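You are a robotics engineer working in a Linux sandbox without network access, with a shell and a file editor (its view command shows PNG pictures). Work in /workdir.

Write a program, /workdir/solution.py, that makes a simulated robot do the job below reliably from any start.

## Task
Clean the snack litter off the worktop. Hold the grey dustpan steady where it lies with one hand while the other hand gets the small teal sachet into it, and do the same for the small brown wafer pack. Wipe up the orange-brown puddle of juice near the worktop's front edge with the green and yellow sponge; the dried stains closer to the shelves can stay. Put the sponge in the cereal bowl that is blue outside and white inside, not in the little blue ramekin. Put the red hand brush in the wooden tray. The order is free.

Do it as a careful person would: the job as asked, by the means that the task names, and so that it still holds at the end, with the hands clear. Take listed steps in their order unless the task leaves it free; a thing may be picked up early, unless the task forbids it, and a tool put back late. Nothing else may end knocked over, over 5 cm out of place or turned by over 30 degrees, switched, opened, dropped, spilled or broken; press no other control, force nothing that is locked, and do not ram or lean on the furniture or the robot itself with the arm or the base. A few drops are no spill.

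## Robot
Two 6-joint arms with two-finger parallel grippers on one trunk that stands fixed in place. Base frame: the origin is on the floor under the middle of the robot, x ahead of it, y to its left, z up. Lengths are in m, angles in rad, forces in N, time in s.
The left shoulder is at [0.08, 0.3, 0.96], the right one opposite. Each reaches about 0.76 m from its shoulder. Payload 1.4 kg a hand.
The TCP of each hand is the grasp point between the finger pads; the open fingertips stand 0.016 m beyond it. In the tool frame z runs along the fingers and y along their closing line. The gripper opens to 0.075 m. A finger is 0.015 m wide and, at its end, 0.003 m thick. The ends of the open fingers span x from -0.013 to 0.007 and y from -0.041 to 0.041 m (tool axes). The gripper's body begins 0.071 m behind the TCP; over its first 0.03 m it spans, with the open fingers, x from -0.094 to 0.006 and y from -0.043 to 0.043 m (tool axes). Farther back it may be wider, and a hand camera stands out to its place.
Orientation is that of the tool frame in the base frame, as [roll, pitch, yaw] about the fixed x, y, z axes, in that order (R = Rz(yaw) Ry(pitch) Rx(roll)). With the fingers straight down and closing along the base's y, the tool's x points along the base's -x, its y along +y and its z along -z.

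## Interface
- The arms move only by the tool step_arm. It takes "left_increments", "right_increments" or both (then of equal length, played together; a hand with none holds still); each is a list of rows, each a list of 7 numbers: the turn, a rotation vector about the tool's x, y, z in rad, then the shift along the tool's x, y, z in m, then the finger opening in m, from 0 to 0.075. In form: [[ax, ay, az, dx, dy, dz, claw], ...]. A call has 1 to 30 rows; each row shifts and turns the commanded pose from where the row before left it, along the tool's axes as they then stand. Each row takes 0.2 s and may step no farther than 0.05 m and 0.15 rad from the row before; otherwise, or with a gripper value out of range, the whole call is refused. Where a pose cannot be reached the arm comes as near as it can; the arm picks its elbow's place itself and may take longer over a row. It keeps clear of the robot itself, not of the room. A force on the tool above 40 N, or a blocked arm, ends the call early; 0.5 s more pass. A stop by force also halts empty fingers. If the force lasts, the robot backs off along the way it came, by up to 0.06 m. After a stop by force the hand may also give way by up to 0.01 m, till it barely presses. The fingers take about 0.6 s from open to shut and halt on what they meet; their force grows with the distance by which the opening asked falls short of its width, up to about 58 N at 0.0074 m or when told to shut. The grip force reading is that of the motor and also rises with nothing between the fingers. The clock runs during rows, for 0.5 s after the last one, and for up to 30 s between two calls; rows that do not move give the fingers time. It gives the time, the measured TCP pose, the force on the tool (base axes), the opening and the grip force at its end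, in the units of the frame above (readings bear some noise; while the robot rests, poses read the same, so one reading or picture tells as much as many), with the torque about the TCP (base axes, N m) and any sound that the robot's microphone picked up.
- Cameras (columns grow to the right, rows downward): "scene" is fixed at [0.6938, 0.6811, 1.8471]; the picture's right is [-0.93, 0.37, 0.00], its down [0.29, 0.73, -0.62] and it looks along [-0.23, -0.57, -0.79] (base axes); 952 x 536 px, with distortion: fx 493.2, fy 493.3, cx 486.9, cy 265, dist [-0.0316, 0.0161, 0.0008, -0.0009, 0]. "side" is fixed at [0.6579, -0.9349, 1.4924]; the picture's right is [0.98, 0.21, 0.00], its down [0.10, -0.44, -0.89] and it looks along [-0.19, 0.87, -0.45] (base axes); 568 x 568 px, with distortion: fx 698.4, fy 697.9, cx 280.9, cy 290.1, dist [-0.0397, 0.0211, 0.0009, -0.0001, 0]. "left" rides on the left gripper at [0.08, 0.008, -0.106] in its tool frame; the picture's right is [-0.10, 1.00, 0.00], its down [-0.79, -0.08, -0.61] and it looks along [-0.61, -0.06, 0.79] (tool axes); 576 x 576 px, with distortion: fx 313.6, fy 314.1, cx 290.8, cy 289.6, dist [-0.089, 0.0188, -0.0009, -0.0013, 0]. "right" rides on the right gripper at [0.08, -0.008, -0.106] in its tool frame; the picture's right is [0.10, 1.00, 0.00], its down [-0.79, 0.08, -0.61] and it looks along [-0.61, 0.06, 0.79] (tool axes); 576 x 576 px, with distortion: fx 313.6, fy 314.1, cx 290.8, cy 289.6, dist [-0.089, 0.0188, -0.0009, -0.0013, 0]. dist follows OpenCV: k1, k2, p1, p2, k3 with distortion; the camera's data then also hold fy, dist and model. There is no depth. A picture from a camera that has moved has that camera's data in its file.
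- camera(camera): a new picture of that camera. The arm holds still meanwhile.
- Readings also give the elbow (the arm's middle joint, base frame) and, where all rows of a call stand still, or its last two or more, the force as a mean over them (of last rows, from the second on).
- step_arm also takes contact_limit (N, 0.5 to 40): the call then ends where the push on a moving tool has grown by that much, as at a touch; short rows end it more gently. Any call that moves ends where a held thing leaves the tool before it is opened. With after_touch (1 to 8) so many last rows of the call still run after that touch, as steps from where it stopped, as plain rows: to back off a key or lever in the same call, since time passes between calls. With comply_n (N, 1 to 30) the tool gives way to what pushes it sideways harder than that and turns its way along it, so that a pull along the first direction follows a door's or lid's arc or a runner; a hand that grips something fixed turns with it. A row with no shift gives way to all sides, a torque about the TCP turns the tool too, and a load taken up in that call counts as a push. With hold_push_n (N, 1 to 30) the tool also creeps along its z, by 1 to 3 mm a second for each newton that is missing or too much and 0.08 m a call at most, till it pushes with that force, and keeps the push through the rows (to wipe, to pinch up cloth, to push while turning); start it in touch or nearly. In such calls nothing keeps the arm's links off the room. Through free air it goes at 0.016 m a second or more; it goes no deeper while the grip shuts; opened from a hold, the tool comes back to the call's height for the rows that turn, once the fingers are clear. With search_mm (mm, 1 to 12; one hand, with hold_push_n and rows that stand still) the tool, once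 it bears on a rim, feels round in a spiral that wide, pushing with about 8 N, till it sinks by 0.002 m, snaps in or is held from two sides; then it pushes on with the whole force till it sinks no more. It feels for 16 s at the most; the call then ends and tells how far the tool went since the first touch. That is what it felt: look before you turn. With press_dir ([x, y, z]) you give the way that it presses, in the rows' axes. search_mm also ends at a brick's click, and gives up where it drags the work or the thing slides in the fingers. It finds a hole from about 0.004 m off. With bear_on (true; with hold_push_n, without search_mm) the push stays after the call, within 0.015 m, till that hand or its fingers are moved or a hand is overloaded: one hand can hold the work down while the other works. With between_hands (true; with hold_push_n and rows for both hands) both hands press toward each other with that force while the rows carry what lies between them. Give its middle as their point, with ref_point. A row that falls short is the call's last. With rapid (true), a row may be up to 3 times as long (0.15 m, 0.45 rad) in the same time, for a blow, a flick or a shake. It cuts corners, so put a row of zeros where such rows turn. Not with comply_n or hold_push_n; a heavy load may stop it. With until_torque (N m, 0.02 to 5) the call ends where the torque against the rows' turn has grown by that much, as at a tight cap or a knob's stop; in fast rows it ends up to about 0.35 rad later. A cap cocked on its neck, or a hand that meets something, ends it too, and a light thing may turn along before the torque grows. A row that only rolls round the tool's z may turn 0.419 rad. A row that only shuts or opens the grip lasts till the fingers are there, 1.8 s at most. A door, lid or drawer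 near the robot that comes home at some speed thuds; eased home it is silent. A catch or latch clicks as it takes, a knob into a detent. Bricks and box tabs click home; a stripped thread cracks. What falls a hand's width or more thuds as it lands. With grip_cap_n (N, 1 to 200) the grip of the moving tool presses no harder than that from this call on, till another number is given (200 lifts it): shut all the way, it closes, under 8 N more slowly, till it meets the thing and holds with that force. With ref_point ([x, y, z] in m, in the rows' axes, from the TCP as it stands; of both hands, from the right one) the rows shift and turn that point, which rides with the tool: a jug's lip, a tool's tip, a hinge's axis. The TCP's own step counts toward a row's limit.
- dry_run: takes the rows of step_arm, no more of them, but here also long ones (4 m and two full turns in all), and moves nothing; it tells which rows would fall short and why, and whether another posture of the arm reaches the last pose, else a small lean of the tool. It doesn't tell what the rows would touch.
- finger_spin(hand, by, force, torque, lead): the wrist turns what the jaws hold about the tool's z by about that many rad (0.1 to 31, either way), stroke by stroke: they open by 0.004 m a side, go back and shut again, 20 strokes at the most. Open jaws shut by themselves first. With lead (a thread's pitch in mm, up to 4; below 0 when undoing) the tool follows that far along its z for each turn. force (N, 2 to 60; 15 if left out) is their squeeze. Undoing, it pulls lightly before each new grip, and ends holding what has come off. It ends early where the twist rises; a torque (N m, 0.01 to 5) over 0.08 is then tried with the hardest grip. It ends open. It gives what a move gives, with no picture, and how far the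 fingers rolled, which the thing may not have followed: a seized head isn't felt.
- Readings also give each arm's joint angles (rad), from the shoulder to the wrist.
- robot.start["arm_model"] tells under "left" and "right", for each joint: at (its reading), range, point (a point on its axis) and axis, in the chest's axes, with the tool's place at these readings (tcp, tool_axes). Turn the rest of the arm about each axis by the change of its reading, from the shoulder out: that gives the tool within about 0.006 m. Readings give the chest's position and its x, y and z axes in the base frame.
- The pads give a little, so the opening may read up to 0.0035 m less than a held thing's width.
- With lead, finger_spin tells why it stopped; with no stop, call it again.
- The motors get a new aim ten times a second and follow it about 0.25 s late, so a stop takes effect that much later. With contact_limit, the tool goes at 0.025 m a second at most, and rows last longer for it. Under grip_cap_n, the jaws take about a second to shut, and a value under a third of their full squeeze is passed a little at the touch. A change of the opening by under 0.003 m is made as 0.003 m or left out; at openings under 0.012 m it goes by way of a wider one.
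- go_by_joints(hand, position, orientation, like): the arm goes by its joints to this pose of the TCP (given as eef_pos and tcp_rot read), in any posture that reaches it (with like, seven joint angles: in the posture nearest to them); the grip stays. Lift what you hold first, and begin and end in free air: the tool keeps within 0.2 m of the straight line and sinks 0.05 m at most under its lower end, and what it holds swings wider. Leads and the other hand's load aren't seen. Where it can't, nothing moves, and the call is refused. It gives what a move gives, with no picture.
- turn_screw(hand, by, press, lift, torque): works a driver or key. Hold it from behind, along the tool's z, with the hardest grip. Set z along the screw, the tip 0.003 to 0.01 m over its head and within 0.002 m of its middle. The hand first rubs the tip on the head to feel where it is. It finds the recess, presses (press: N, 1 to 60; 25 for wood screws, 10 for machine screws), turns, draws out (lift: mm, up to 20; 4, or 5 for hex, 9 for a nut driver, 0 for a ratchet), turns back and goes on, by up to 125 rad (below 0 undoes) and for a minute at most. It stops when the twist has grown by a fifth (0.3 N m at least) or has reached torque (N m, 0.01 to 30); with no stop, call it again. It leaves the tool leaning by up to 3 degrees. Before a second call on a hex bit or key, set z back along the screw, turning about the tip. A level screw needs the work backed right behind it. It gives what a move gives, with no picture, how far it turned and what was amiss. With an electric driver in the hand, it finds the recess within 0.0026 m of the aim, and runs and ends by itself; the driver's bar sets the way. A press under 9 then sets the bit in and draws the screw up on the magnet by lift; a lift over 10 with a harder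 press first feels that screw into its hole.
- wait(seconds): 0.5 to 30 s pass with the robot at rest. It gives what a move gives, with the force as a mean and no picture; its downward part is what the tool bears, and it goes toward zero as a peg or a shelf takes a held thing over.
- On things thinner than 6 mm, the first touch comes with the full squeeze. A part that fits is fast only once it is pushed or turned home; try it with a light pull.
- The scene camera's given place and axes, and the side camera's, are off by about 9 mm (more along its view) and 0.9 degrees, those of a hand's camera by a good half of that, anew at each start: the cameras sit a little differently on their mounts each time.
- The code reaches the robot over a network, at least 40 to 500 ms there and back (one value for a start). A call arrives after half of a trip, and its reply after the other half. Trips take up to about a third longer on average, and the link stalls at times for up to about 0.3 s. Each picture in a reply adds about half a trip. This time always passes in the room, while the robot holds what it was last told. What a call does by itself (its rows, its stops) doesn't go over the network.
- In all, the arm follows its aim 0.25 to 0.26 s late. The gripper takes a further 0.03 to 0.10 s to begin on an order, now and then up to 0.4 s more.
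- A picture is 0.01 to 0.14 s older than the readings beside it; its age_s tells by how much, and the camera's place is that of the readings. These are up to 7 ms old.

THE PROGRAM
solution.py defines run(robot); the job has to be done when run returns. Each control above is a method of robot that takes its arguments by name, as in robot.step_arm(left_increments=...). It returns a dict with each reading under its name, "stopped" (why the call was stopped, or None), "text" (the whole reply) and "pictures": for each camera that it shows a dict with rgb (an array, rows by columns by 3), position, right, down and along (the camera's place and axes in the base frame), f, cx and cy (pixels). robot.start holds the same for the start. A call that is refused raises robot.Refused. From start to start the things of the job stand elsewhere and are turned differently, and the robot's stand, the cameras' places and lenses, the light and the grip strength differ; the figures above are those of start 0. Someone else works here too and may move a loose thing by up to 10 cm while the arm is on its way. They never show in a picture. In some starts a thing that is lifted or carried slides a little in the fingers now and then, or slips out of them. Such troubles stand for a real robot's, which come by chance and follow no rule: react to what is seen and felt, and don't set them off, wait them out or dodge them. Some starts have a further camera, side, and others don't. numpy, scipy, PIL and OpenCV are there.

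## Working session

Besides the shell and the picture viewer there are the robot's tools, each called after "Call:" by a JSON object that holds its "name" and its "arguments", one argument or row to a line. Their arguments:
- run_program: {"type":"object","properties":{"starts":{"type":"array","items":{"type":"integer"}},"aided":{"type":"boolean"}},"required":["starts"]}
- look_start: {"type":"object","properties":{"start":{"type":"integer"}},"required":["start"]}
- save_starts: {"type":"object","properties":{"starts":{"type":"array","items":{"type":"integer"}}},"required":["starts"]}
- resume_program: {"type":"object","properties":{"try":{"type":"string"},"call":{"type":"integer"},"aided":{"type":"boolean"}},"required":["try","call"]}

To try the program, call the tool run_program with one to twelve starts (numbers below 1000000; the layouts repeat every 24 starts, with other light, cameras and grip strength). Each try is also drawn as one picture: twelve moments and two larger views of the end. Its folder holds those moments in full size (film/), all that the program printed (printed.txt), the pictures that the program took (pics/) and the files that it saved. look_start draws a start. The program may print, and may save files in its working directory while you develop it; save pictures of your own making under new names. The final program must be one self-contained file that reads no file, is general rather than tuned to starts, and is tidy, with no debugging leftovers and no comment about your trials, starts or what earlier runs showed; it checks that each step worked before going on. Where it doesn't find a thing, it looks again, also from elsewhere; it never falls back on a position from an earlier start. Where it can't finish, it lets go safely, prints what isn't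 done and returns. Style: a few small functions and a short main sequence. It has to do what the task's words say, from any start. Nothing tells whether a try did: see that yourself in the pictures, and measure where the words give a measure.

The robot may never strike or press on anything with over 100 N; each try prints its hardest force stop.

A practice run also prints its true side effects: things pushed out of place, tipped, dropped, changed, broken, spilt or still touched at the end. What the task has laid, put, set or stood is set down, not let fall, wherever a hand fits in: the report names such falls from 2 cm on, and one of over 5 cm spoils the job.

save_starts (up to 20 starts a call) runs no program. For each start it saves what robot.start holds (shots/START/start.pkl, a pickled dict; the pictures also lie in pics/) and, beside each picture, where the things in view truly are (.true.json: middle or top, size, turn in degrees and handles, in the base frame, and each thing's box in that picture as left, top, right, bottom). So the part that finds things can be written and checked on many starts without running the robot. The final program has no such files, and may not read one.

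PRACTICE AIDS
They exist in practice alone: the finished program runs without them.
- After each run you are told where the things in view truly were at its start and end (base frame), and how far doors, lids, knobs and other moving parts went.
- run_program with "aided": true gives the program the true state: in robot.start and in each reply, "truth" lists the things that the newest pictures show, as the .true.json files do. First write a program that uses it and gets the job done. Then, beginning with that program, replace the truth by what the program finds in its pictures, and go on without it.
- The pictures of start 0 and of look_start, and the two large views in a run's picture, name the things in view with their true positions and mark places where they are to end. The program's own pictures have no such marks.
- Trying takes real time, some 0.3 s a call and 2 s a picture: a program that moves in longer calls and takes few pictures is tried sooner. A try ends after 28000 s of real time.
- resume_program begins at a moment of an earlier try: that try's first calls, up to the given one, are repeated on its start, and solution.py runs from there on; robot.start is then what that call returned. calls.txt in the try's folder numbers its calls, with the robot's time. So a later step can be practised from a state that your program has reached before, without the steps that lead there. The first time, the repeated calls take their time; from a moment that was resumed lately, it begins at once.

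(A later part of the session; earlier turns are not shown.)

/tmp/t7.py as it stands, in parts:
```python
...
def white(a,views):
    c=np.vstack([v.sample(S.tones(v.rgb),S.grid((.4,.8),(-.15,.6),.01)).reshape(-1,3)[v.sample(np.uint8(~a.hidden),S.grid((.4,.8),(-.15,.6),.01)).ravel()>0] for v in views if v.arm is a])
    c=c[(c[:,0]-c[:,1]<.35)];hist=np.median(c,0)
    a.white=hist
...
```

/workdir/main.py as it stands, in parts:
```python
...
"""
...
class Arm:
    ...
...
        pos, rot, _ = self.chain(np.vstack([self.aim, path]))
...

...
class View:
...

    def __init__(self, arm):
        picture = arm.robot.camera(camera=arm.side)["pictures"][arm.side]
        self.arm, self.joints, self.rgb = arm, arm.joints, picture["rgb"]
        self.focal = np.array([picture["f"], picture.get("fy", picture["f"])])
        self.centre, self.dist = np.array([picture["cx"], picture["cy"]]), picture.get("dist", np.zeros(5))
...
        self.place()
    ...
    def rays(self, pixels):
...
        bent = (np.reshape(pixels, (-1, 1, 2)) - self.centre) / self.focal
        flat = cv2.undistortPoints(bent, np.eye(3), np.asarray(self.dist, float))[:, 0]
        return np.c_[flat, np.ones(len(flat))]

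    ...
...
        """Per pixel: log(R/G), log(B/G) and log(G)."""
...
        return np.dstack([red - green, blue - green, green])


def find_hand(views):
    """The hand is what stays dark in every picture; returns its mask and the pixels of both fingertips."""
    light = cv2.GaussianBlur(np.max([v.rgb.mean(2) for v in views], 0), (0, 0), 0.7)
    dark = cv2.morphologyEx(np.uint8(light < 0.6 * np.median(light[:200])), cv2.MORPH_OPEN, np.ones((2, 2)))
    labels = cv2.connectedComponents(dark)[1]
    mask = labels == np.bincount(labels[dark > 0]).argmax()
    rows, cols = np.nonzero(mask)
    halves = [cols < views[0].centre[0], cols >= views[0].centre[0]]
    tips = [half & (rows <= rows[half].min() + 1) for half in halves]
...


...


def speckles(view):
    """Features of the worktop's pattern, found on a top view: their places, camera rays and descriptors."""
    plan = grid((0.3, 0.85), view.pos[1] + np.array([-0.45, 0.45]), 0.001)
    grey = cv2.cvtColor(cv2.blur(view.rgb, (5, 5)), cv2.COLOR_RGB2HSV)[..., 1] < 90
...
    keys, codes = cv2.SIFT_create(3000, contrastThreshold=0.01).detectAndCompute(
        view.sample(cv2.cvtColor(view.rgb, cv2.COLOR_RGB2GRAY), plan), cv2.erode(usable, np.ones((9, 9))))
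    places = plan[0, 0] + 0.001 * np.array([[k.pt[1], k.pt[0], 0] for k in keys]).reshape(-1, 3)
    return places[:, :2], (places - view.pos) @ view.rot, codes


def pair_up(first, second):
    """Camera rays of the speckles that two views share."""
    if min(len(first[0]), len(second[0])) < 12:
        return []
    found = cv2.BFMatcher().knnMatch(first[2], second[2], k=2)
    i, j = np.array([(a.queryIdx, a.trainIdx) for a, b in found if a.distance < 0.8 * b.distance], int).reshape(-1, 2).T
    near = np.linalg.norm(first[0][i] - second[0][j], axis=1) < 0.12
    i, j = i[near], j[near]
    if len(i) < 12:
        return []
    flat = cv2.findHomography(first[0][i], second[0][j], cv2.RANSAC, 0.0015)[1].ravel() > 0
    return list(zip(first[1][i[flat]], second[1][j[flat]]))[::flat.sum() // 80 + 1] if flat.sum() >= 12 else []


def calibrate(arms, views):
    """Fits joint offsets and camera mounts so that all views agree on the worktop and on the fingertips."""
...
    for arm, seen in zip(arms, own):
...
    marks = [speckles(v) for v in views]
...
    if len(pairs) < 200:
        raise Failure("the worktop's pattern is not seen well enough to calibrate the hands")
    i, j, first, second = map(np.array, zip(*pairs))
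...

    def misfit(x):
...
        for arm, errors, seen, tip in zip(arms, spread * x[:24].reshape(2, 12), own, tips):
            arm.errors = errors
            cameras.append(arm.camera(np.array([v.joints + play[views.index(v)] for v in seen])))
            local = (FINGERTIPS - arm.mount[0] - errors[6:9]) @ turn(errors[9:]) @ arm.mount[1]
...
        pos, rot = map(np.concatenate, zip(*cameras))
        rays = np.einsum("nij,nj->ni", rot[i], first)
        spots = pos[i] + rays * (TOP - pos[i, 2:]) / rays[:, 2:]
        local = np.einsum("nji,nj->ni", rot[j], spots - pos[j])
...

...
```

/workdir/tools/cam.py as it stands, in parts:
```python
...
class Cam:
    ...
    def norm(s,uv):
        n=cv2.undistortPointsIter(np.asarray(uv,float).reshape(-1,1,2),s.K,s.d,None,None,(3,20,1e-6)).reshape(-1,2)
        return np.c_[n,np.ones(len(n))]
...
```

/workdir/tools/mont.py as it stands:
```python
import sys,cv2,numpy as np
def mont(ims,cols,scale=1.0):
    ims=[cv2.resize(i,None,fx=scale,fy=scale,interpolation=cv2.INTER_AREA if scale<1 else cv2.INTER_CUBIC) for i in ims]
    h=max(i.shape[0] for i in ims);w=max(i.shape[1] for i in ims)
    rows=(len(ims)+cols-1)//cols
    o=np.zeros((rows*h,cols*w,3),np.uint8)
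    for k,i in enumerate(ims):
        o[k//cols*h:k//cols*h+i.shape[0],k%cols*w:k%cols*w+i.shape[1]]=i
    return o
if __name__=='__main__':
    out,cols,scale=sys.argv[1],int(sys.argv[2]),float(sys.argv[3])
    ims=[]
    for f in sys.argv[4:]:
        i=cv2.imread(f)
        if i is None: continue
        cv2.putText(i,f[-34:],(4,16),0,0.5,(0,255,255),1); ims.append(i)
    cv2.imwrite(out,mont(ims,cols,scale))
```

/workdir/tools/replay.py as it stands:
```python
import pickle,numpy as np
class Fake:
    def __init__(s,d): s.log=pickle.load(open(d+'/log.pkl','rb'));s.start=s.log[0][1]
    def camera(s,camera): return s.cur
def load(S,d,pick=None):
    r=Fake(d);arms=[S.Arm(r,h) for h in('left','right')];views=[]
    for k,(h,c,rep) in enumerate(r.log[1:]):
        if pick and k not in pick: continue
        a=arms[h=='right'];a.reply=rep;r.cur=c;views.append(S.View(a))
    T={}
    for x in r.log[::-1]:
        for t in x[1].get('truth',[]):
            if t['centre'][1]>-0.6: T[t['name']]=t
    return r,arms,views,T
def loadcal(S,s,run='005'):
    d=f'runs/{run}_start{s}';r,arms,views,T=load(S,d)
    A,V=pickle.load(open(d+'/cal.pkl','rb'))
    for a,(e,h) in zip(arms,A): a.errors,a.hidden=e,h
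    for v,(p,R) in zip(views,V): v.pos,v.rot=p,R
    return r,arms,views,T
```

View /workdir/view/a.png

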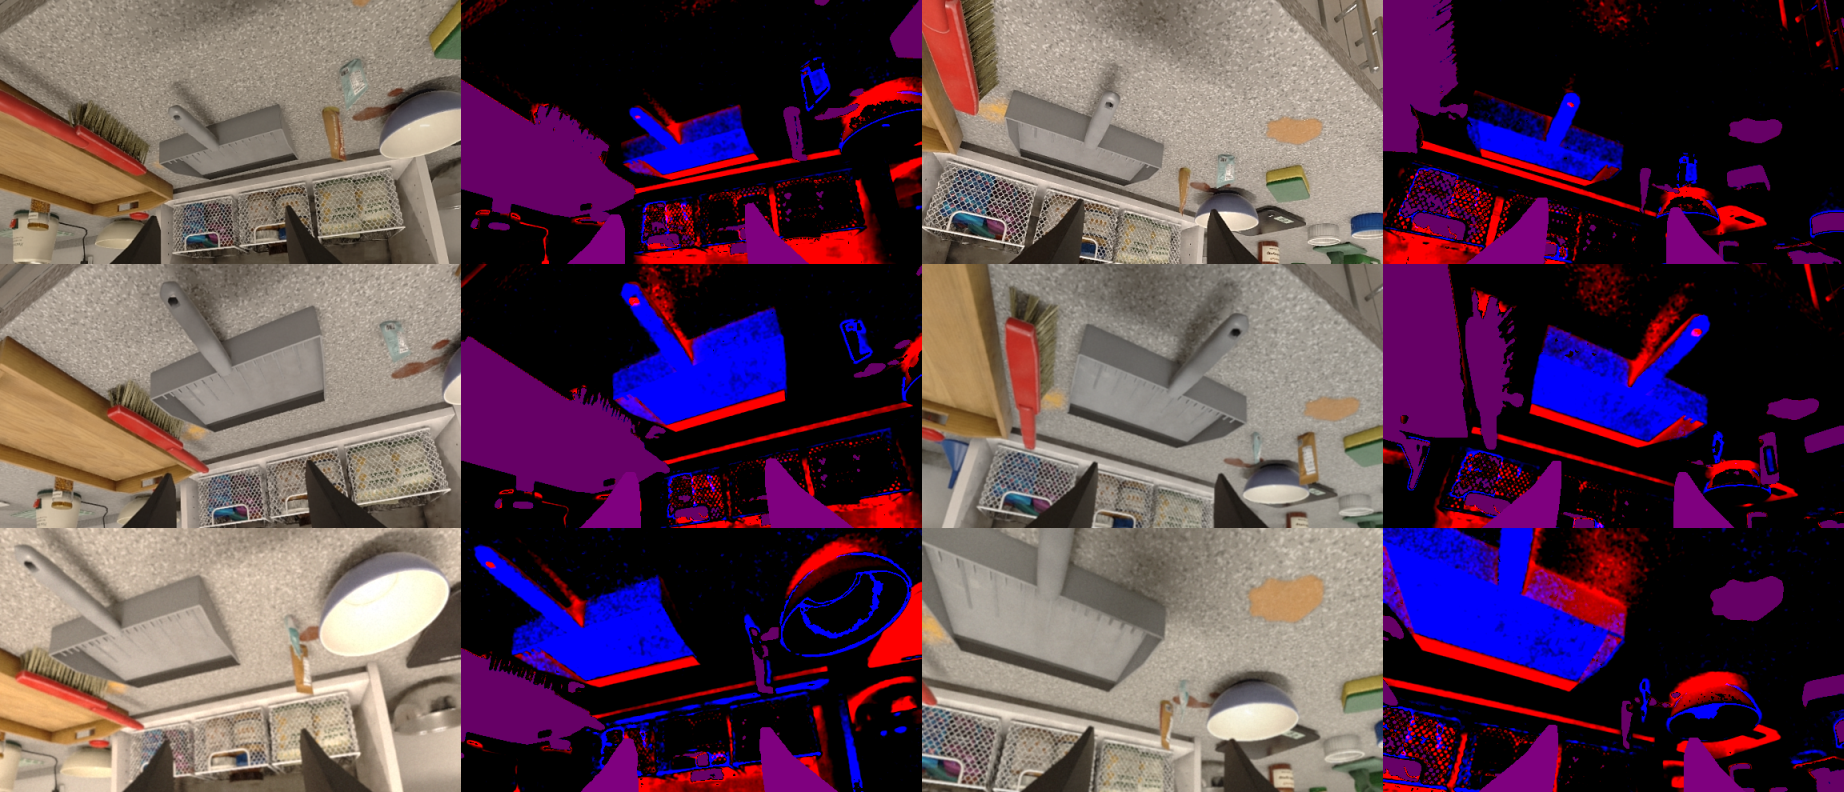

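```bash
cd /workdir && mkdir -p src && cat > src/a_base.py <<'E'
"""Clears snack litter, a spill, a sponge and a hand brush from a worktop with two arms.

The hands survey the worktop with their cameras and calibrate themselves on its pattern. Things are found by fitting
their outlines to the pictures; grasps are chosen for reach and clearance; every step is checked and tried again.
"""
import itertools

import cv2
import numpy as np
from scipy.optimize import least_squares, minimize
from scipy.spatial import cKDTree
from scipy.spatial.transform import Rotation as Rot

TOP = 0.88
OPEN = 0.075
UP = np.array([0.0, 0.0, 1.0])
JOINTS = [0, 1, 3, 4, 5, 6]
FINGERTIPS = np.array([[0.006, -0.039, 0.015], [0.006, 0.039, 0.015]])
# x, y, z, heading, pitch and roll of the poses from which each hand views the worktop
SURVEY = {
    "left": [(0.33, 0.50, 1.15, 20, 36, 0), (0.33, 0.30, 1.15, 0, 36, 0), (0.37, 0.10, 1.13, -15, 38, 0),
             (0.54, 0.22, 1.07, -5, 38, 0), (0.45, 0.28, 1.05, 0, 22, 45), (0.43, 0.36, 1.05, 0, 20, -45)],
    "right": [(0.30, -0.38, 1.15, 0, 30, 0), (0.33, -0.18, 1.15, 10, 36, 0), (0.38, 0.0, 1.10, 20, 38, 0),
              (0.42, -0.06, 1.06, 20, 30, -45), (0.44, 0.0, 1.06, 30, 36, 45), (0.54, -0.10, 1.07, 25, 44, 0)],
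}


class Failure(Exception):
    """A step of the job cannot be done."""


def turn(vec):
    return Rot.from_rotvec(vec).as_matrix()


def facing(heading, pitch, roll=0.0):
    """Tool axes with the fingers pitched from straight down toward the heading."""
    return Rot.from_euler("ZYZ", np.stack(np.broadcast_arrays(heading, np.pi - pitch, roll), -1)).as_matrix()


def grid(x, y, step, height=TOP):
    xs, ys = np.meshgrid(np.arange(*x, step), np.arange(*y, step), indexing="ij")
    return np.dstack([xs, ys, np.full_like(xs, height)])


E
cat > src/b_arm.py <<'E'
# ---------------------------------------------------------------- arms

class Arm:
    """One arm: its calibrated kinematics and its moves. It keeps track of the joints last aimed at."""

    def __init__(self, robot, side):
        self.robot, self.side, self.reply = robot, side, robot.start
        model, picture = robot.start["arm_model"][side], robot.start["pictures"][side]
        chest = np.array(robot.start["chest position"])
        self.home, limits, self.axes, points = (np.array(model[k])[JOINTS] for k in ("at", "range", "axis", "point"))
        self.low, self.high = limits[:, 0] + [0, 0, 0.12, 0.02, 0.05, 0.05], limits[:, 1] - 0.02
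        self.points, self.tcp = points + chest, model["tcp"] + chest
        self.tool = Rot.from_matrix(np.transpose(model["tool_axes"])).as_matrix()
        lens = np.transpose([picture[k] for k in ("right", "down", "along")])
        self.mount = self.tool.T @ (picture["position"] - self.tcp), Rot.from_matrix(self.tool.T @ lens).as_matrix()
        self.errors = np.zeros(12)
        self.aim, self.claw, self.load = self.joints, OPEN, None

    @property
    def joints(self):
        return np.array(self.reply[self.side + "_joint angles"])[JOINTS]

    @property
    def opening(self):
        return self.reply[self.side + "_opening"]

    def chain(self, q):
        """Tool places, tool axes and Jacobians for rows of joint angles."""
        q = np.atleast_2d(q)
        rot, shift, points, axes = np.tile(np.eye(3), (len(q), 1, 1)), np.zeros((len(q), 3)), [], []
        for point, axis, angle in zip(self.points, self.axes, (q - self.home).T):
            points.append(rot @ point + shift)
            axes.append(rot @ axis)
            rot = rot @ turn(np.outer(angle, axis))
            shift = points[-1] - rot @ point
        pos, axes = rot @ self.tcp + shift, np.stack(axes, 1)
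        return pos, rot @ self.tool, np.dstack([np.cross(axes, pos[:, None] - np.stack(points, 1)), 0.2 * axes])

    def pose(self, q=None):
        pos, rot, _ = self.chain((self.joints if q is None else q) + self.errors[:6])
        return pos[0], rot[0]

    def camera(self, q):
        pos, rot, _ = self.chain(q + self.errors[:6])
        return pos + rot @ (self.mount[0] + self.errors[6:9]), rot @ turn(self.errors[9:]) @ self.mount[1]

    def solve(self, pos, rot):
        """Joint angles for tool poses, and by how much each falls short."""
        pos, rot = np.reshape(pos, (-1, 3)), np.reshape(rot, (-1, 3, 3))
        q = np.tile([0, 0.5, 1.1, 1.0, 1.57, 0], (len(pos), 1))
        for _ in range(25):
            at, held, slope = self.chain(q + self.errors[:6])
            miss = np.c_[pos - at, 0.2 * Rot.from_matrix(rot @ held.transpose(0, 2, 1)).as_rotvec()]
            pull = (slope @ miss[..., None])[..., 0]
            slope[((q <= self.low) & (pull < 0)) | ((q >= self.high) & (pull > 0))] = 0
            step = np.linalg.solve(slope @ slope.transpose(0, 2, 1) + 1e-4 * np.eye(6), slope @ miss[..., None])
            q = np.clip(q + np.clip(step[..., 0], -0.4, 0.4), self.low, self.high)
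        return q, np.linalg.norm(miss, axis=1)

    def steps(self, path):
        """Turns and shifts along the tool's axes that lead from the present aim through a path of joint angles."""
        pos, rot, _ = self.chain(np.vstack([self.aim, path]))
        return (Rot.from_matrix(rot[:-1].transpose(0, 2, 1) @ rot[1:]).as_rotvec(),
                np.einsum("nji,nj->ni", rot[:-1], np.diff(pos, axis=0)))

    def play(self, path, **options):
        rows = np.c_[(*self.steps(path), np.full(len(path), self.claw))].tolist()
        for first in range(0, len(rows), 30):
            self.reply = self.robot.step_arm(**{self.side + "_increments": rows[first:first + 30]}, **options)
            if self.reply["stopped"]:
                self.aim = self.joints
                raise Failure(f"the {self.side} arm was stopped ({self.reply['stopped']})")
        self.aim = path[-1]

    def move(self, *poses, pace=0.035):
        """Goes through tool poses (place, axes) in straight lines, easing into each."""
        here, held = self.pose(self.aim)
        share, path = np.linspace(0, 1, 41)[1:, None], [self.aim]
        for pos, rot in poses:
            swing = Rot.from_matrix(held.T @ rot).as_rotvec()
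            path.extend(self.solve(here + share * (pos - here), held @ turn(share * swing))[0])
            here, held = pos, rot
        turns, shifts = (np.linalg.norm(part, axis=1) for part in self.steps(path))
        rows = np.cumsum(np.maximum(turns / 0.12, shifts / pace))
        marks = np.concatenate([a + (b - a) * (1 - np.cos(np.linspace(0, np.pi, int(1.6 * (b - a)) + 2)[1:])) / 2
                                for a, b in zip(rows[::40], rows[40::40])])
        self.play(np.transpose([np.interp(marks, rows, angles) for angles in np.transpose(path)]))

    def shift(self, by, pace=0.035):
        pos, rot = self.pose(self.aim)
        self.move((pos + by, rot), pace=pace)

    def travel(self, pos, rot, height=TOP + 0.16):
        """Goes to a pose by way of a safe height."""
        here, held = self.pose(self.aim)
        rise = [(np.r_[here[:2], height], held)] if here[2] < height - 0.01 else []
        sink = [(np.r_[pos[:2], height], rot)] if pos[2] < height - 0.01 else []
        self.move(*rise, *sink, (pos, rot))

    def settle(self, pos, rot):
        """Makes up for the joints' sag and friction near a pose."""
        goal = self.solve(pos, rot)[0]
        for _ in range(3):
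            off = np.linalg.norm(self.pose()[0] - pos)
            if off > 0.025:
                raise Failure(f"the {self.side} hand is held up on its way")
            if off > 0.0015:
                self.play(self.aim + np.outer([0.5, 1], goal - self.joints))

    def descend(self, pos, rot):
        """Comes straight down to a pose, exactly and gently."""
        self.move((pos + 0.035 * UP, rot), pace=0.02)
        self.settle(pos + 0.035 * UP, rot)
        self.shift(-0.035 * UP, pace=0.008)

    def grip(self, claw, force=200):
        self.claw = claw
        self.play(np.tile(self.aim, (6, 1)), grip_cap_n=force)

    def park(self):
        self.travel(np.array([0.3, 1.35 * self.points[0, 1], TOP + 0.22]), facing(0, 0.45))


E
cat > src/c_cam.py <<'E'
# ---------------------------------------------------------------- cameras

class View:
    """A picture from a hand's camera and the place from which it was taken."""

    def __init__(self, arm):
        picture = arm.robot.camera(camera=arm.side)["pictures"][arm.side]
        self.arm, self.joints, self.rgb = arm, arm.joints, picture["rgb"]
        self.focal = np.array([picture["f"], picture.get("fy", picture["f"])])
        self.centre, self.dist = np.array([picture["cx"], picture["cy"]]), picture.get("dist", np.zeros(5))
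        self.hidden, self.votes = np.zeros(self.rgb.shape[:2], bool), {}
        self.place()

    def place(self, play=0.0):
        (self.pos,), (self.rot,) = self.arm.camera(self.joints + play)

    def project(self, points):
        local = (points - self.pos) @ self.rot
        flat = local[..., :2] / np.maximum(local[..., 2:], 0.3 * np.linalg.norm(local, axis=-1, keepdims=True))
        square, (k1, k2, p1, p2, _) = (flat ** 2).sum(-1, keepdims=True), self.dist
        bent = flat * (1 + k1 * square + k2 * square ** 2 + 2 * (flat @ [p2, p1])[..., None]) + square * [p2, p1]
        return bent * self.focal + self.centre

    def rays(self, pixels):
        """Directions of pixels in the camera's axes."""
        bent = (np.reshape(pixels, (-1, 1, 2)) - self.centre) / self.focal
        flat = cv2.undistortPoints(bent, np.eye(3), np.asarray(self.dist, float))[:, 0]
        return np.c_[flat, np.ones(len(flat))]

    def sample(self, image, points):
        return cv2.remap(image, self.project(points).astype(np.float32), None, cv2.INTER_LINEAR)

    def tones(self):
        """Per pixel: log(R/G), log(B/G) and log(G)."""
        red, green, blue = cv2.split(np.log(cv2.GaussianBlur(np.float32(self.rgb), (0, 0), 0.8) + 8))
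        return np.dstack([red - green, blue - green, green])


def find_hand(views):
    """The hand is what stays dark in every picture; returns its mask and the pixels of both fingertips."""
    light = cv2.GaussianBlur(np.max([v.rgb.mean(2) for v in views], 0), (0, 0), 0.7)
    dark = cv2.morphologyEx(np.uint8(light < 0.6 * np.median(light[:200])), cv2.MORPH_OPEN, np.ones((2, 2)))
    labels = cv2.connectedComponents(dark)[1]
    mask = labels == np.bincount(labels[dark > 0]).argmax()
    rows, cols = np.nonzero(mask)
    halves = [cols < views[0].centre[0], cols >= views[0].centre[0]]
    tips = [half & (rows <= rows[half].min() + 1) for half in halves]
    return (cv2.dilate(np.uint8(mask), np.ones((7, 7))) > 0,
            np.array([[cols[tip].mean(), rows[tip].min() - 0.5] for tip in tips]))


def worktop_tint(views):
    """log(R/G) and log(B/G) of the bare worktop, which serves as a camera's white."""
    plan = grid((0.4, 0.8), (-0.15, 0.6), 0.01)
    tints = np.vstack([v.sample(v.tones(), plan)[v.sample(np.uint8(~v.hidden), plan) > 0, :2] for v in views])
    return np.median(tints[tints[:, 0] - tints[:, 1] < 0.35], 0)


def speckles(view):
    """Features of the worktop's pattern, found on a top view: their places, camera rays and descriptors."""
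    plan = grid((0.3, 0.85), view.pos[1] + np.array([-0.45, 0.45]), 0.001)
    grey = cv2.cvtColor(cv2.blur(view.rgb, (5, 5)), cv2.COLOR_RGB2HSV)[..., 1] < 90
    usable = view.sample(np.uint8(grey & ~view.hidden), plan)
    keys, codes = cv2.SIFT_create(3000, contrastThreshold=0.01).detectAndCompute(
        view.sample(cv2.cvtColor(view.rgb, cv2.COLOR_RGB2GRAY), plan), cv2.erode(usable, np.ones((9, 9))))
    places = plan[0, 0] + 0.001 * np.array([[k.pt[1], k.pt[0], 0] for k in keys]).reshape(-1, 3)
    return places[:, :2], (places - view.pos) @ view.rot, codes


def pair_up(first, second):
    """Camera rays of the speckles that two views share."""
    if min(len(first[0]), len(second[0])) < 12:
        return []
    found = cv2.BFMatcher().knnMatch(first[2], second[2], k=2)
    i, j = np.array([(a.queryIdx, a.trainIdx) for a, b in found if a.distance < 0.8 * b.distance], int).reshape(-1, 2).T
    near = np.linalg.norm(first[0][i] - second[0][j], axis=1) < 0.12
    i, j = i[near], j[near]
    if len(i) < 12:
        return []
    flat = cv2.findHomography(first[0][i], second[0][j], cv2.RANSAC, 0.0015)[1].ravel() > 0
    return list(zip(first[1][i[flat]], second[1][j[flat]]))[::flat.sum() // 80 + 1] if flat.sum() >= 12 else []


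def calibrate(arms, views):
    """Fits joint offsets and camera mounts so that all views agree on the worktop and on the fingertips."""
    own, tips = [[v for v in views if v.arm is arm] for arm in arms], []
    for arm, seen in zip(arms, own):
        arm.mask, pixels = find_hand(seen)
        for view in seen:
            view.hidden = arm.mask
        arm.white = worktop_tint(seen)
        tips.append(seen[0].rays(pixels))
    marks = [speckles(v) for v in views]
    pairs = [(i, j, *rays) for i, j in itertools.combinations(range(len(views)), 2) for rays in pair_up(marks[i], marks[j])]
    if len(pairs) < 200:
        raise Failure("the worktop's pattern is not seen well enough to calibrate the hands")
    i, j, first, second = map(np.array, zip(*pairs))
    spread = np.array([0.005, 0.008, 0.015, 0.04, 0.04, 0.04, 0.005, 0.005, 0.008, 0.008, 0.008, 0.008])

    def misfit(x):
        play, cameras, at_tips = 0.002 * x[24:].reshape(-1, 6), [], []
        for arm, errors, seen, tip in zip(arms, spread * x[:24].reshape(2, 12), own, tips):
            arm.errors = errors
            cameras.append(arm.camera(np.array([v.joints + play[views.index(v)] for v in seen])))
            local = (FINGERTIPS - arm.mount[0] - errors[6:9]) @ turn(errors[9:]) @ arm.mount[1]
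            at_tips.append(local / local[:, 2:] - tip)
        pos, rot = map(np.concatenate, zip(*cameras))
        rays = np.einsum("nij,nj->ni", rot[i], first)
        spots = pos[i] + rays * (TOP - pos[i, 2:]) / rays[:, 2:]
        local = np.einsum("nji,nj->ni", rot[j], spots - pos[j])
        apart = local[:, :2] / local[:, 2:] - second[:, :2] / second[:, 2:]
        return np.r_[np.arcsinh(apart / 0.002).ravel(), np.ravel(at_tips) / 0.002, x]

    best = least_squares(misfit, np.zeros(24 + 6 * len(views)), max_nfev=30, ftol=1e-4).x
    misfit(best)
    for view, play in zip(views, 0.002 * best[24:].reshape(-1, 6)):
        view.place(play)


E
cat > src/d_things.py <<'E'
# ---------------------------------------------------------------- things

# hue range (degrees) and chroma range in the plane of log(R/G) and log(B/G), with the worktop as white
COLOURS = {"red": (-20, 12, 0.6, 9), "brown": (-85, -15, 0.3, 9), "juice": (-70, -40, 0.1, 0.7),
           "wood": (-85, -50, 0.25, 9), "sponge": (-160, -75, 0.35, 9), "teal": (150, 205, 0.06, 9),
           "blue": (75, 125, 0.15, 9), "grey": (90, 175, 0.018, 0.1), "dark": (0, 360, 0, 0.2)}


def slab(*sections):
    """Top and bottom outline of a body given by sections (x, half width, bottom, top) in mm."""
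    x, half, low, high = np.transpose(sections) / 1000
    return [np.c_[np.r_[x, x[::-1]], np.r_[half, -half[::-1]], np.r_[z, z[::-1]]] for z in (high, low)]


def ovals(*levels):
    """Outlines of a round body given by levels (half length, half width, height) in mm."""
    angle = np.linspace(0, 2 * np.pi, 16, endpoint=False)
    return [np.c_[a * np.cos(angle), b * np.sin(angle), np.full(16, z)] / 1000 for a, b, z in levels]


class Shape:
    """A thing's form: convex parts with their colours, the ways it can lie, and how it is gripped or filled.

    A grip is a point (mm), the axis that the fingers close along, their opening (mm) and a cost.
    A hollow is its middle and half size in x and y (mm), and the height at which a thing rests in it.
    """

    def __init__(self, name, parts, rolls=(0,), grips=(), squeeze=10, hollow=None):
        points = np.vstack([ring for _, rings in parts for ring in rings])
        middle = (points.min(0) + points.max(0)) / 2
        self.name, self.size, self.points, self.squeeze = name, np.ptp(points, axis=0), points - middle, squeeze
        self.parts = [(colour, [ring - middle for ring in rings]) for colour, rings in parts]
        self.grips = [(np.divide(point, 1000) - middle, axis, opening / 1000, cost) for point, axis, opening, cost in grips]
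        self.hollow = hollow and np.divide(hollow, 1000)
        self.poses = [Rot.from_euler("xz", [roll, yaw], degrees=True).as_matrix() for roll in rolls for yaw in range(0, 360, 30)]


TRAY = Shape("wooden tray",
             [("wood", slab((-230, 155, 0, 41), (230, 155, 0, 41)))] +
             [("wood", slab((x - 5, 78, 0, 62), (x + 5, 78, 0, 62))) for x in (-225, 225)],
             hollow=(0, 0, 215, 140, 12))
PAN = Shape("dustpan",
            [("grey", slab((-49, 121, 0, 46), (13, 121, 0, 41), (130, 121, 0, 4))),
             ("grey", slab((-171, 7, 50, 62), (-150, 13, 46, 64), (-49, 10, 30, 46))),
             ("dark", slab((135, 121, 0, 3), (170, 121, 0, 1)))],
            grips=[((x, 0, z), 1, 60, 0) for x, z in ((-140, 53), (-115, 49), (-90, 45))] +
                  [((x, y, 32), 1, 40, 2) for x in (-15, 10) for y in (-120, 120)],
            squeeze=15, hollow=(40, 0, 90, 118, 3))
BRUSH = Shape("hand brush",
              [("red", slab((-33, 17, 44, 60), (90, 17, 44, 60), (140, 12, 44, 58))),
               ("red", slab((-142, 6, 62, 74), (-125, 11, 58, 78), (5, 11, 50, 64))),
               (None, slab((-35, 17, 0, 40), (142, 14, 0, 40)))],
              rolls=(0, 90, -90), grips=[((25, 0, 50), 1, 62, 0), ((-45, 0, 62), 2, 50, 0)], squeeze=40)
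BOWL = Shape("cereal bowl",
             [("blue", ovals((75, 75, 68), (68, 68, 42), (53, 53, 18), (32, 32, 3))), (None, ovals((75, 75, 68)))],
             hollow=(0, 0, 45, 45, 22))
SPONGE = Shape("sponge", [("sponge", slab((-46, 28, 0, 31), (-42, 31, 0, 31), (42, 31, 0, 31), (46, 28, 0, 31)))],
               rolls=(0, 90), grips=[((0, 0, 16), 1, 75, 0), ((0, 0, 16), 2, 65, 0)], squeeze=12)
SACHET = Shape("teal sachet", [("teal", ovals((16, 1, 66), (15, 8, 35), (14, 9, 0)))],
               rolls=(0, 90), grips=[((0, 0, 30), 1, 60, 0), ((0, 0, 30), 0, 68, 0.4)], squeeze=6)
WAFER = Shape("wafer pack", [("brown", ovals((18, 1, 94), (17, 11, 45), (15, 12, 0)))],
              rolls=(0, 90), grips=[((0, 0, 48), 1, 60, 0), ((0, 0, 48), 0, 68, 0.4)], squeeze=6)
SHAPES = [TRAY, PAN, BRUSH, BOWL, SPONGE, SACHET, WAFER]


def evidence(view, colour):
    """Per pixel: up to 1 where it shows the colour, below 0 where it does not, and 0 where it is hidden."""
    if colour not in view.votes:
        tones = view.tones()
        a, b = cv2.split(cv2.blur(np.float32(tones[..., :2] - view.arm.white), (3, 3) if colour == "grey" else (1, 1)))
        chroma, (first, last, least, most) = np.hypot(a, b), COLOURS[colour]
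        fits = ((np.degrees(np.arctan2(b, a)) - first) % 360 < last - first) & (chroma < most)
        strength = 2 * (chroma / least - 1) if least else 5 * (np.median(tones[:240, :, 2]) - 0.45 - tones[..., 2])
        vote = np.where(fits, np.clip(strength, -0.4, 1), np.where(chroma > 0.25, -0.2, -0.4))
        view.votes[colour] = np.float32(vote * ~view.hidden)
    return view.votes[colour]


class Thing:
    """A shape at a place."""

    def __init__(self, shape, pos, rot):
        self.shape, self.pos, self.rot = shape, pos, rot

    def world(self, points):
        return points @ self.rot.T + self.pos

    def resting(self, floor):
        """The same thing, raised or lowered onto a floor."""
        return Thing(self.shape, self.pos + (floor - self.world(self.shape.points)[:, 2].min()) * UP, self.rot)

    def holds(self, point):
        return bool((np.abs((point - self.pos) @ self.rot[:, :2] - self.shape.hollow[:2]) < self.shape.hollow[2:4]).all())

    def outline(self, view, border=6):
        """The picture's window around the thing, and in it each pixel's part (counted from 1)."""
        parts = [view.project(self.world(np.vstack(rings))) for _, rings in self.shape.parts]
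        span = np.vstack(parts)
        low, high = np.clip([span.min(0) - border, span.max(0) + border], 0, view.rgb.shape[1::-1]).astype(int)
        labels = np.zeros((high - low)[::-1], np.uint8)
        for label, part in enumerate(parts if labels.size else [], 1):
            if self.shape.parts[label - 1][0] or len(parts) < 3:
                cv2.fillConvexPoly(labels, cv2.convexHull(np.int32(16 * (part - low))), label, shift=4)
        return np.s_[low[1]:high[1], low[0]:high[0]], labels

    def match(self, view):
        """The votes for the thing's colours within its outline, less those just outside, and the pixels in view."""
        window, labels = self.outline(view)
        if not labels.size:
            return np.zeros(2)
        votes = np.concatenate([evidence(view, colour)[window][labels == label]
                                for label, (colour, _) in enumerate(self.shape.parts, 1) if colour])
        around = evidence(view, self.shape.parts[0][0])[window][cv2.dilate(labels, np.ones((11, 11))) > 255 * (labels > 0)]
        return np.array([votes.sum() - 0.5 * around[around > 0].sum(), np.count_nonzero(votes)])

    def rate(self, views):
        """Sums the match over views, as areas in m2."""
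        return sum(self.match(v) * (np.linalg.norm(self.pos - v.pos) / v.focal[0]) ** 2 for v in views)


def refine(thing, views):
    """Shifts and turns a thing on its support until its outline fits the views best."""
    lever = thing.shape.size.max() / 2
    weights = [(np.linalg.norm(thing.pos - v.pos) / v.focal[0]) ** 2 for v in views]

    def moved(x):
        return Thing(thing.shape, thing.pos + [x[0], x[1], 0], turn(x[2] / lever * UP) @ thing.rot)

    simplex = np.r_[np.zeros((1, 3)), 0.25 * lever * np.eye(3)]
    return moved(minimize(lambda x: -np.dot([moved(x).match(v)[0] for v in views], weights), np.zeros(3),
                          method="Nelder-Mead", options={"initial_simplex": simplex, "xatol": 3e-4, "fatol": 1}).x)


def search(shape, views, plan, floor):
    """The best fit of a shape within a grid of places; floor(point) tells the height of the support."""
    colour, rings = shape.parts[0]
    votes = sum(v.sample(np.maximum(evidence(v, colour), 0), plan + share * shape.size[2] * UP)
                for v in views for share in (0.2, 0.5, 0.8))
    votes = cv2.GaussianBlur(votes, (0, 0), shape.size[:2].mean() / 0.02)
    peaks = np.flatnonzero((votes == cv2.dilate(votes, np.ones((9, 9)))) & (votes > 0.2 * votes.max()))
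    spots = plan.reshape(-1, 3)[peaks[np.argsort(-votes.ravel()[peaks])[:5]]]
    seeds = [Thing(shape, spot - rot @ np.vstack(rings).mean(0), rot).resting(floor(spot))
             for spot in spots for rot in shape.poses]
    best = {}
    for seed in sorted(seeds, key=lambda seed: -seed.rate(views)[0]):
        best.setdefault((*np.round(seed.pos, 2), *np.round(np.abs(seed.rot[0]), 1)), seed)
    fits = [refine(seed, views) for seed in list(best.values())[:5]]
    return max(fits, key=lambda thing: thing.rate(views)[0], default=None)


E
cat > tools/build.py <<'E'
import glob,sys
src=''.join(open(f).read() for f in sorted(glob.glob('/workdir/src/*.py'))).rstrip()+'\n'
open('/workdir/main.py','w').write(src)
if len(sys.argv)>1:
    open('/workdir/solution.py','w').write(src+''.join(open(f).read() for f in sys.argv[1:] if f!='final'))
E
python3 tools/build.py
cat > tools/rp.py <<'E'
"""offline helpers for main.py on the survey logs"""
import sys,pickle,time;sys.path[:0]=['/workdir','/workdir/tools']
import numpy as np,cv2,main as S
from replay import loadcal;from mont import mont
np.set_printoptions(suppress=True,precision=3,linewidth=170)
NAMES={'teal sachet':'mint sachet'}
STARTS=(0,1,2,3,4,7,8,10,12,15,19,21)
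def get(s):
    r,arms,views,T=loadcal(S,s)
    for a in arms:
        a.mask=a.hidden
        for v in views:
            if v.arm is a: v.hidden=a.mask
        a.white=S.worktop_tint([v for v in views if v.arm is a])
    return r,arms,views,T
def draw(v,things,rows=330):
    im=v.rgb[...,::-1].copy()
    for t in things:
        for _,rings in t.shape.parts:
            cv2.polylines(im,[cv2.convexHull(np.int32(16*v.project(t.world(np.vstack(rings)))))],True,(0,255,255),1,cv2.LINE_AA,4)
    return im[:rows]
E
cat > /tmp/p1.py <<'E'
import sys;sys.path[:0]=['/workdir/tools']
from rp import *
np.set_printoptions(precision=0)
for s in map(int,sys.argv[1:]):
    r,arms,views,T=get(s);out=[];things=[]
    for sh in S.SHAPES:
        t=time.time();th=S.search(sh,views,S.grid((.32,.82),(-.6,.72),.005),lambda p:S.TOP);tt=T[NAMES.get(sh.name,sh.name)];things.append(th)
        yaw=np.degrees(np.arctan2(th.rot[1,0],th.rot[0,0]))-tt.get('yaw',0);yaw=(yaw+90)%180-90
        sc,ar=th.rate(views)
        out.append(f"{sh.name[-5:]} {(th.pos-tt['centre'])[:2]*1000} y{yaw if sh is not S.BOWL else 0:.0f} q{sc/ar:.2f}{' LY' if th.rot[2,2]<.5 else ''} {time.time()-t:.0f}s")
    print(s,*out,sep='|',flush=True)
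    pickle.dump([(t.pos,t.rot) for t in things],open(f'/tmp/th{s}.pkl','wb'))
    cv2.imwrite(f'/tmp/d{s}.png',mont([draw(views[k],things) for k in(2,6,7,9)],4,.85))
E
export OMP_NUM_THREADS=1; (python3 /tmp/p1.py 0 1 2 3 4 7 > /tmp/o1 2>&1 & python3 /tmp/p1.py 8 10 12 15 19 21 > /tmp/o2 2>&1; wait); cat /tmp/o1 /tmp/o2
```

```text
0| tray [ 1. -6.] y-1 q0.78 2s|stpan [ 5. -5.] y-0 q0.64 3s|brush [-0. -5.] y-1 q0.65 2s| bowl [13. -0.] y0 q0.52 1s|ponge [ 7. -2.] y-45 q0.66 1s|achet [ 4. -2.] y-7 q0.45 1s| pack [ -53. -459.] y-14 q0.52 1s
1| tray [ -5. -19.] y-2 q0.83 2s|stpan [  4. -19.] y-1 q0.54 3s|brush [  3. -16.] y-2 q0.68 2s| bowl [ 22. -18.] y0 q0.48 1s|ponge [ 16. -13.] y-30 q0.86 1s|achet [ 12. -17.] y-1 q0.41 1s| pack [ -51. -439.] y-50 q0.66 1s
2| tray [ 8. -8.] y-2 q0.77 2s|stpan [-4. -6.] y-1 q0.55 3s|brush [-6. -6.] y-1 q0.59 1s| bowl [ 8. -5.] y0 q0.27 1s|ponge [ 4. -5.] y-81 q0.87 1s|achet [ 1. -6.] y-3 q0.38 1s| pack [ 169. -426.] y41 q0.57 1s
3| tray [ 12. -10.] y-2 q0.73 2s|stpan [  3. -11.] y-2 q0.56 3s|brush [  3. -12.] y-3 q0.42 1s| bowl [18. -8.] y0 q0.18 1s|ponge [17. -8.] y-34 q0.67 1s|achet [  9. -12.] y-0 q0.06 1s| pack [-233. -484.] y41 q0.66 LY 1s
4| tray [  7. -14.] y-1 q0.81 2s|stpan [ 16. -17.] y-1 q0.39 2s|brush [ 12. -10.] y-1 q0.66 1s| bowl [30. -9.] y0 q0.35 1s|ponge [ 21. -10.] y67 q0.46 1s|achet [ 18. -11.] y1 q0.31 1s| pack [  90. -462.] y14 q0.59 1s
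7| tray [-5. -5.] y-1 q0.80 2s|stpan [-5. -6.] y-0 q0.54 2s|brush [-1. -3.] y-0 q0.60 2s| bowl [4. 0.] y0 q0.42 1s|ponge [-3. -2.] y54 q0.59 1s|achet [-5. -2.] y-9 q0.30 1s| pack [  14. -426.] y81 q0.60 1s
8| tray [-3. -6.] y-1 q0.78 2s|stpan [ 6. -8.] y-1 q0.66 3s|brush [ 2. -5.] y-1 q0.60 2s| bowl [10. -6.] y0 q0.39 1s|ponge [ 6. -6.] y-75 q0.60 1s|achet [ 2. -6.] y2 q0.37 1s| pack [  90. -485.] y-78 q0.53 1s
10| tray [-12. -11.] y-2 q0.81 3s|stpan [-7. -8.] y-1 q0.60 3s|brush [-5. -7.] y-1 q0.66 2s| bowl [ 5. -6.] y0 q0.48 1s|ponge [ 2. -5.] y-49 q0.87 1s|achet [-2. -8.] y4 q0.28 1s| pack [ -37. -415.] y76 q0.61 1s
12| tray [ -3. -10.] y-1 q0.82 2s|stpan [ 1. -9.] y-0 q0.61 3s|brush [ -2. -11.] y-2 q0.65 1s| bowl [13. -4.] y0 q0.47 1s|ponge [ 6. -6.] y81 q0.69 1s|achet [ 4. -8.] y-6 q0.28 1s| pack [ 179. -551.] y79 q0.54 1s
15| tray [13.  5.] y0 q0.83 2s|stpan [5. 6.] y0 q0.58 2s|brush [8. 4.] y0 q0.67 1s| bowl [ 5. 15.] y0 q0.49 1s|ponge [-0.  6.] y-84 q0.61 1s|achet [2. 6.] y3 q0.29 1s| pack [  76. -401.] y-87 q0.51 1s
19| tray [ 7. -1.] y0 q0.82 2s|stpan [ 1. -2.] y1 q0.43 3s|brush [-1.  2.] y1 q0.63 1s| bowl [6. 6.] y0 q0.45 1s|ponge [-2.  2.] y-89 q0.92 1s|achet [0. 2.] y-0 q0.29 1s| pack [-1.  3.] y6 q0.45 1s
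21| tray [11. 13.] y1 q0.88 3s|stpan [ 0. 11.] y1 q0.50 3s|brush [ 7. 11.] y1 q0.64 2s| bowl [ 0. 26.] y0 q0.42 1s|ponge [-13.  15.] y70 q0.50 1s|achet [-6. 15.] y2 q0.31 1s| pack [ -30. -426.] y73 q0.60 1s
```

```bash
cd /workdir && python3 tools/mont.py view/a.png 1 1 /tmp/d0.png /tmp/d3.png /tmp/d8.png /tmp/d19.png
```

```text
(no output)
```

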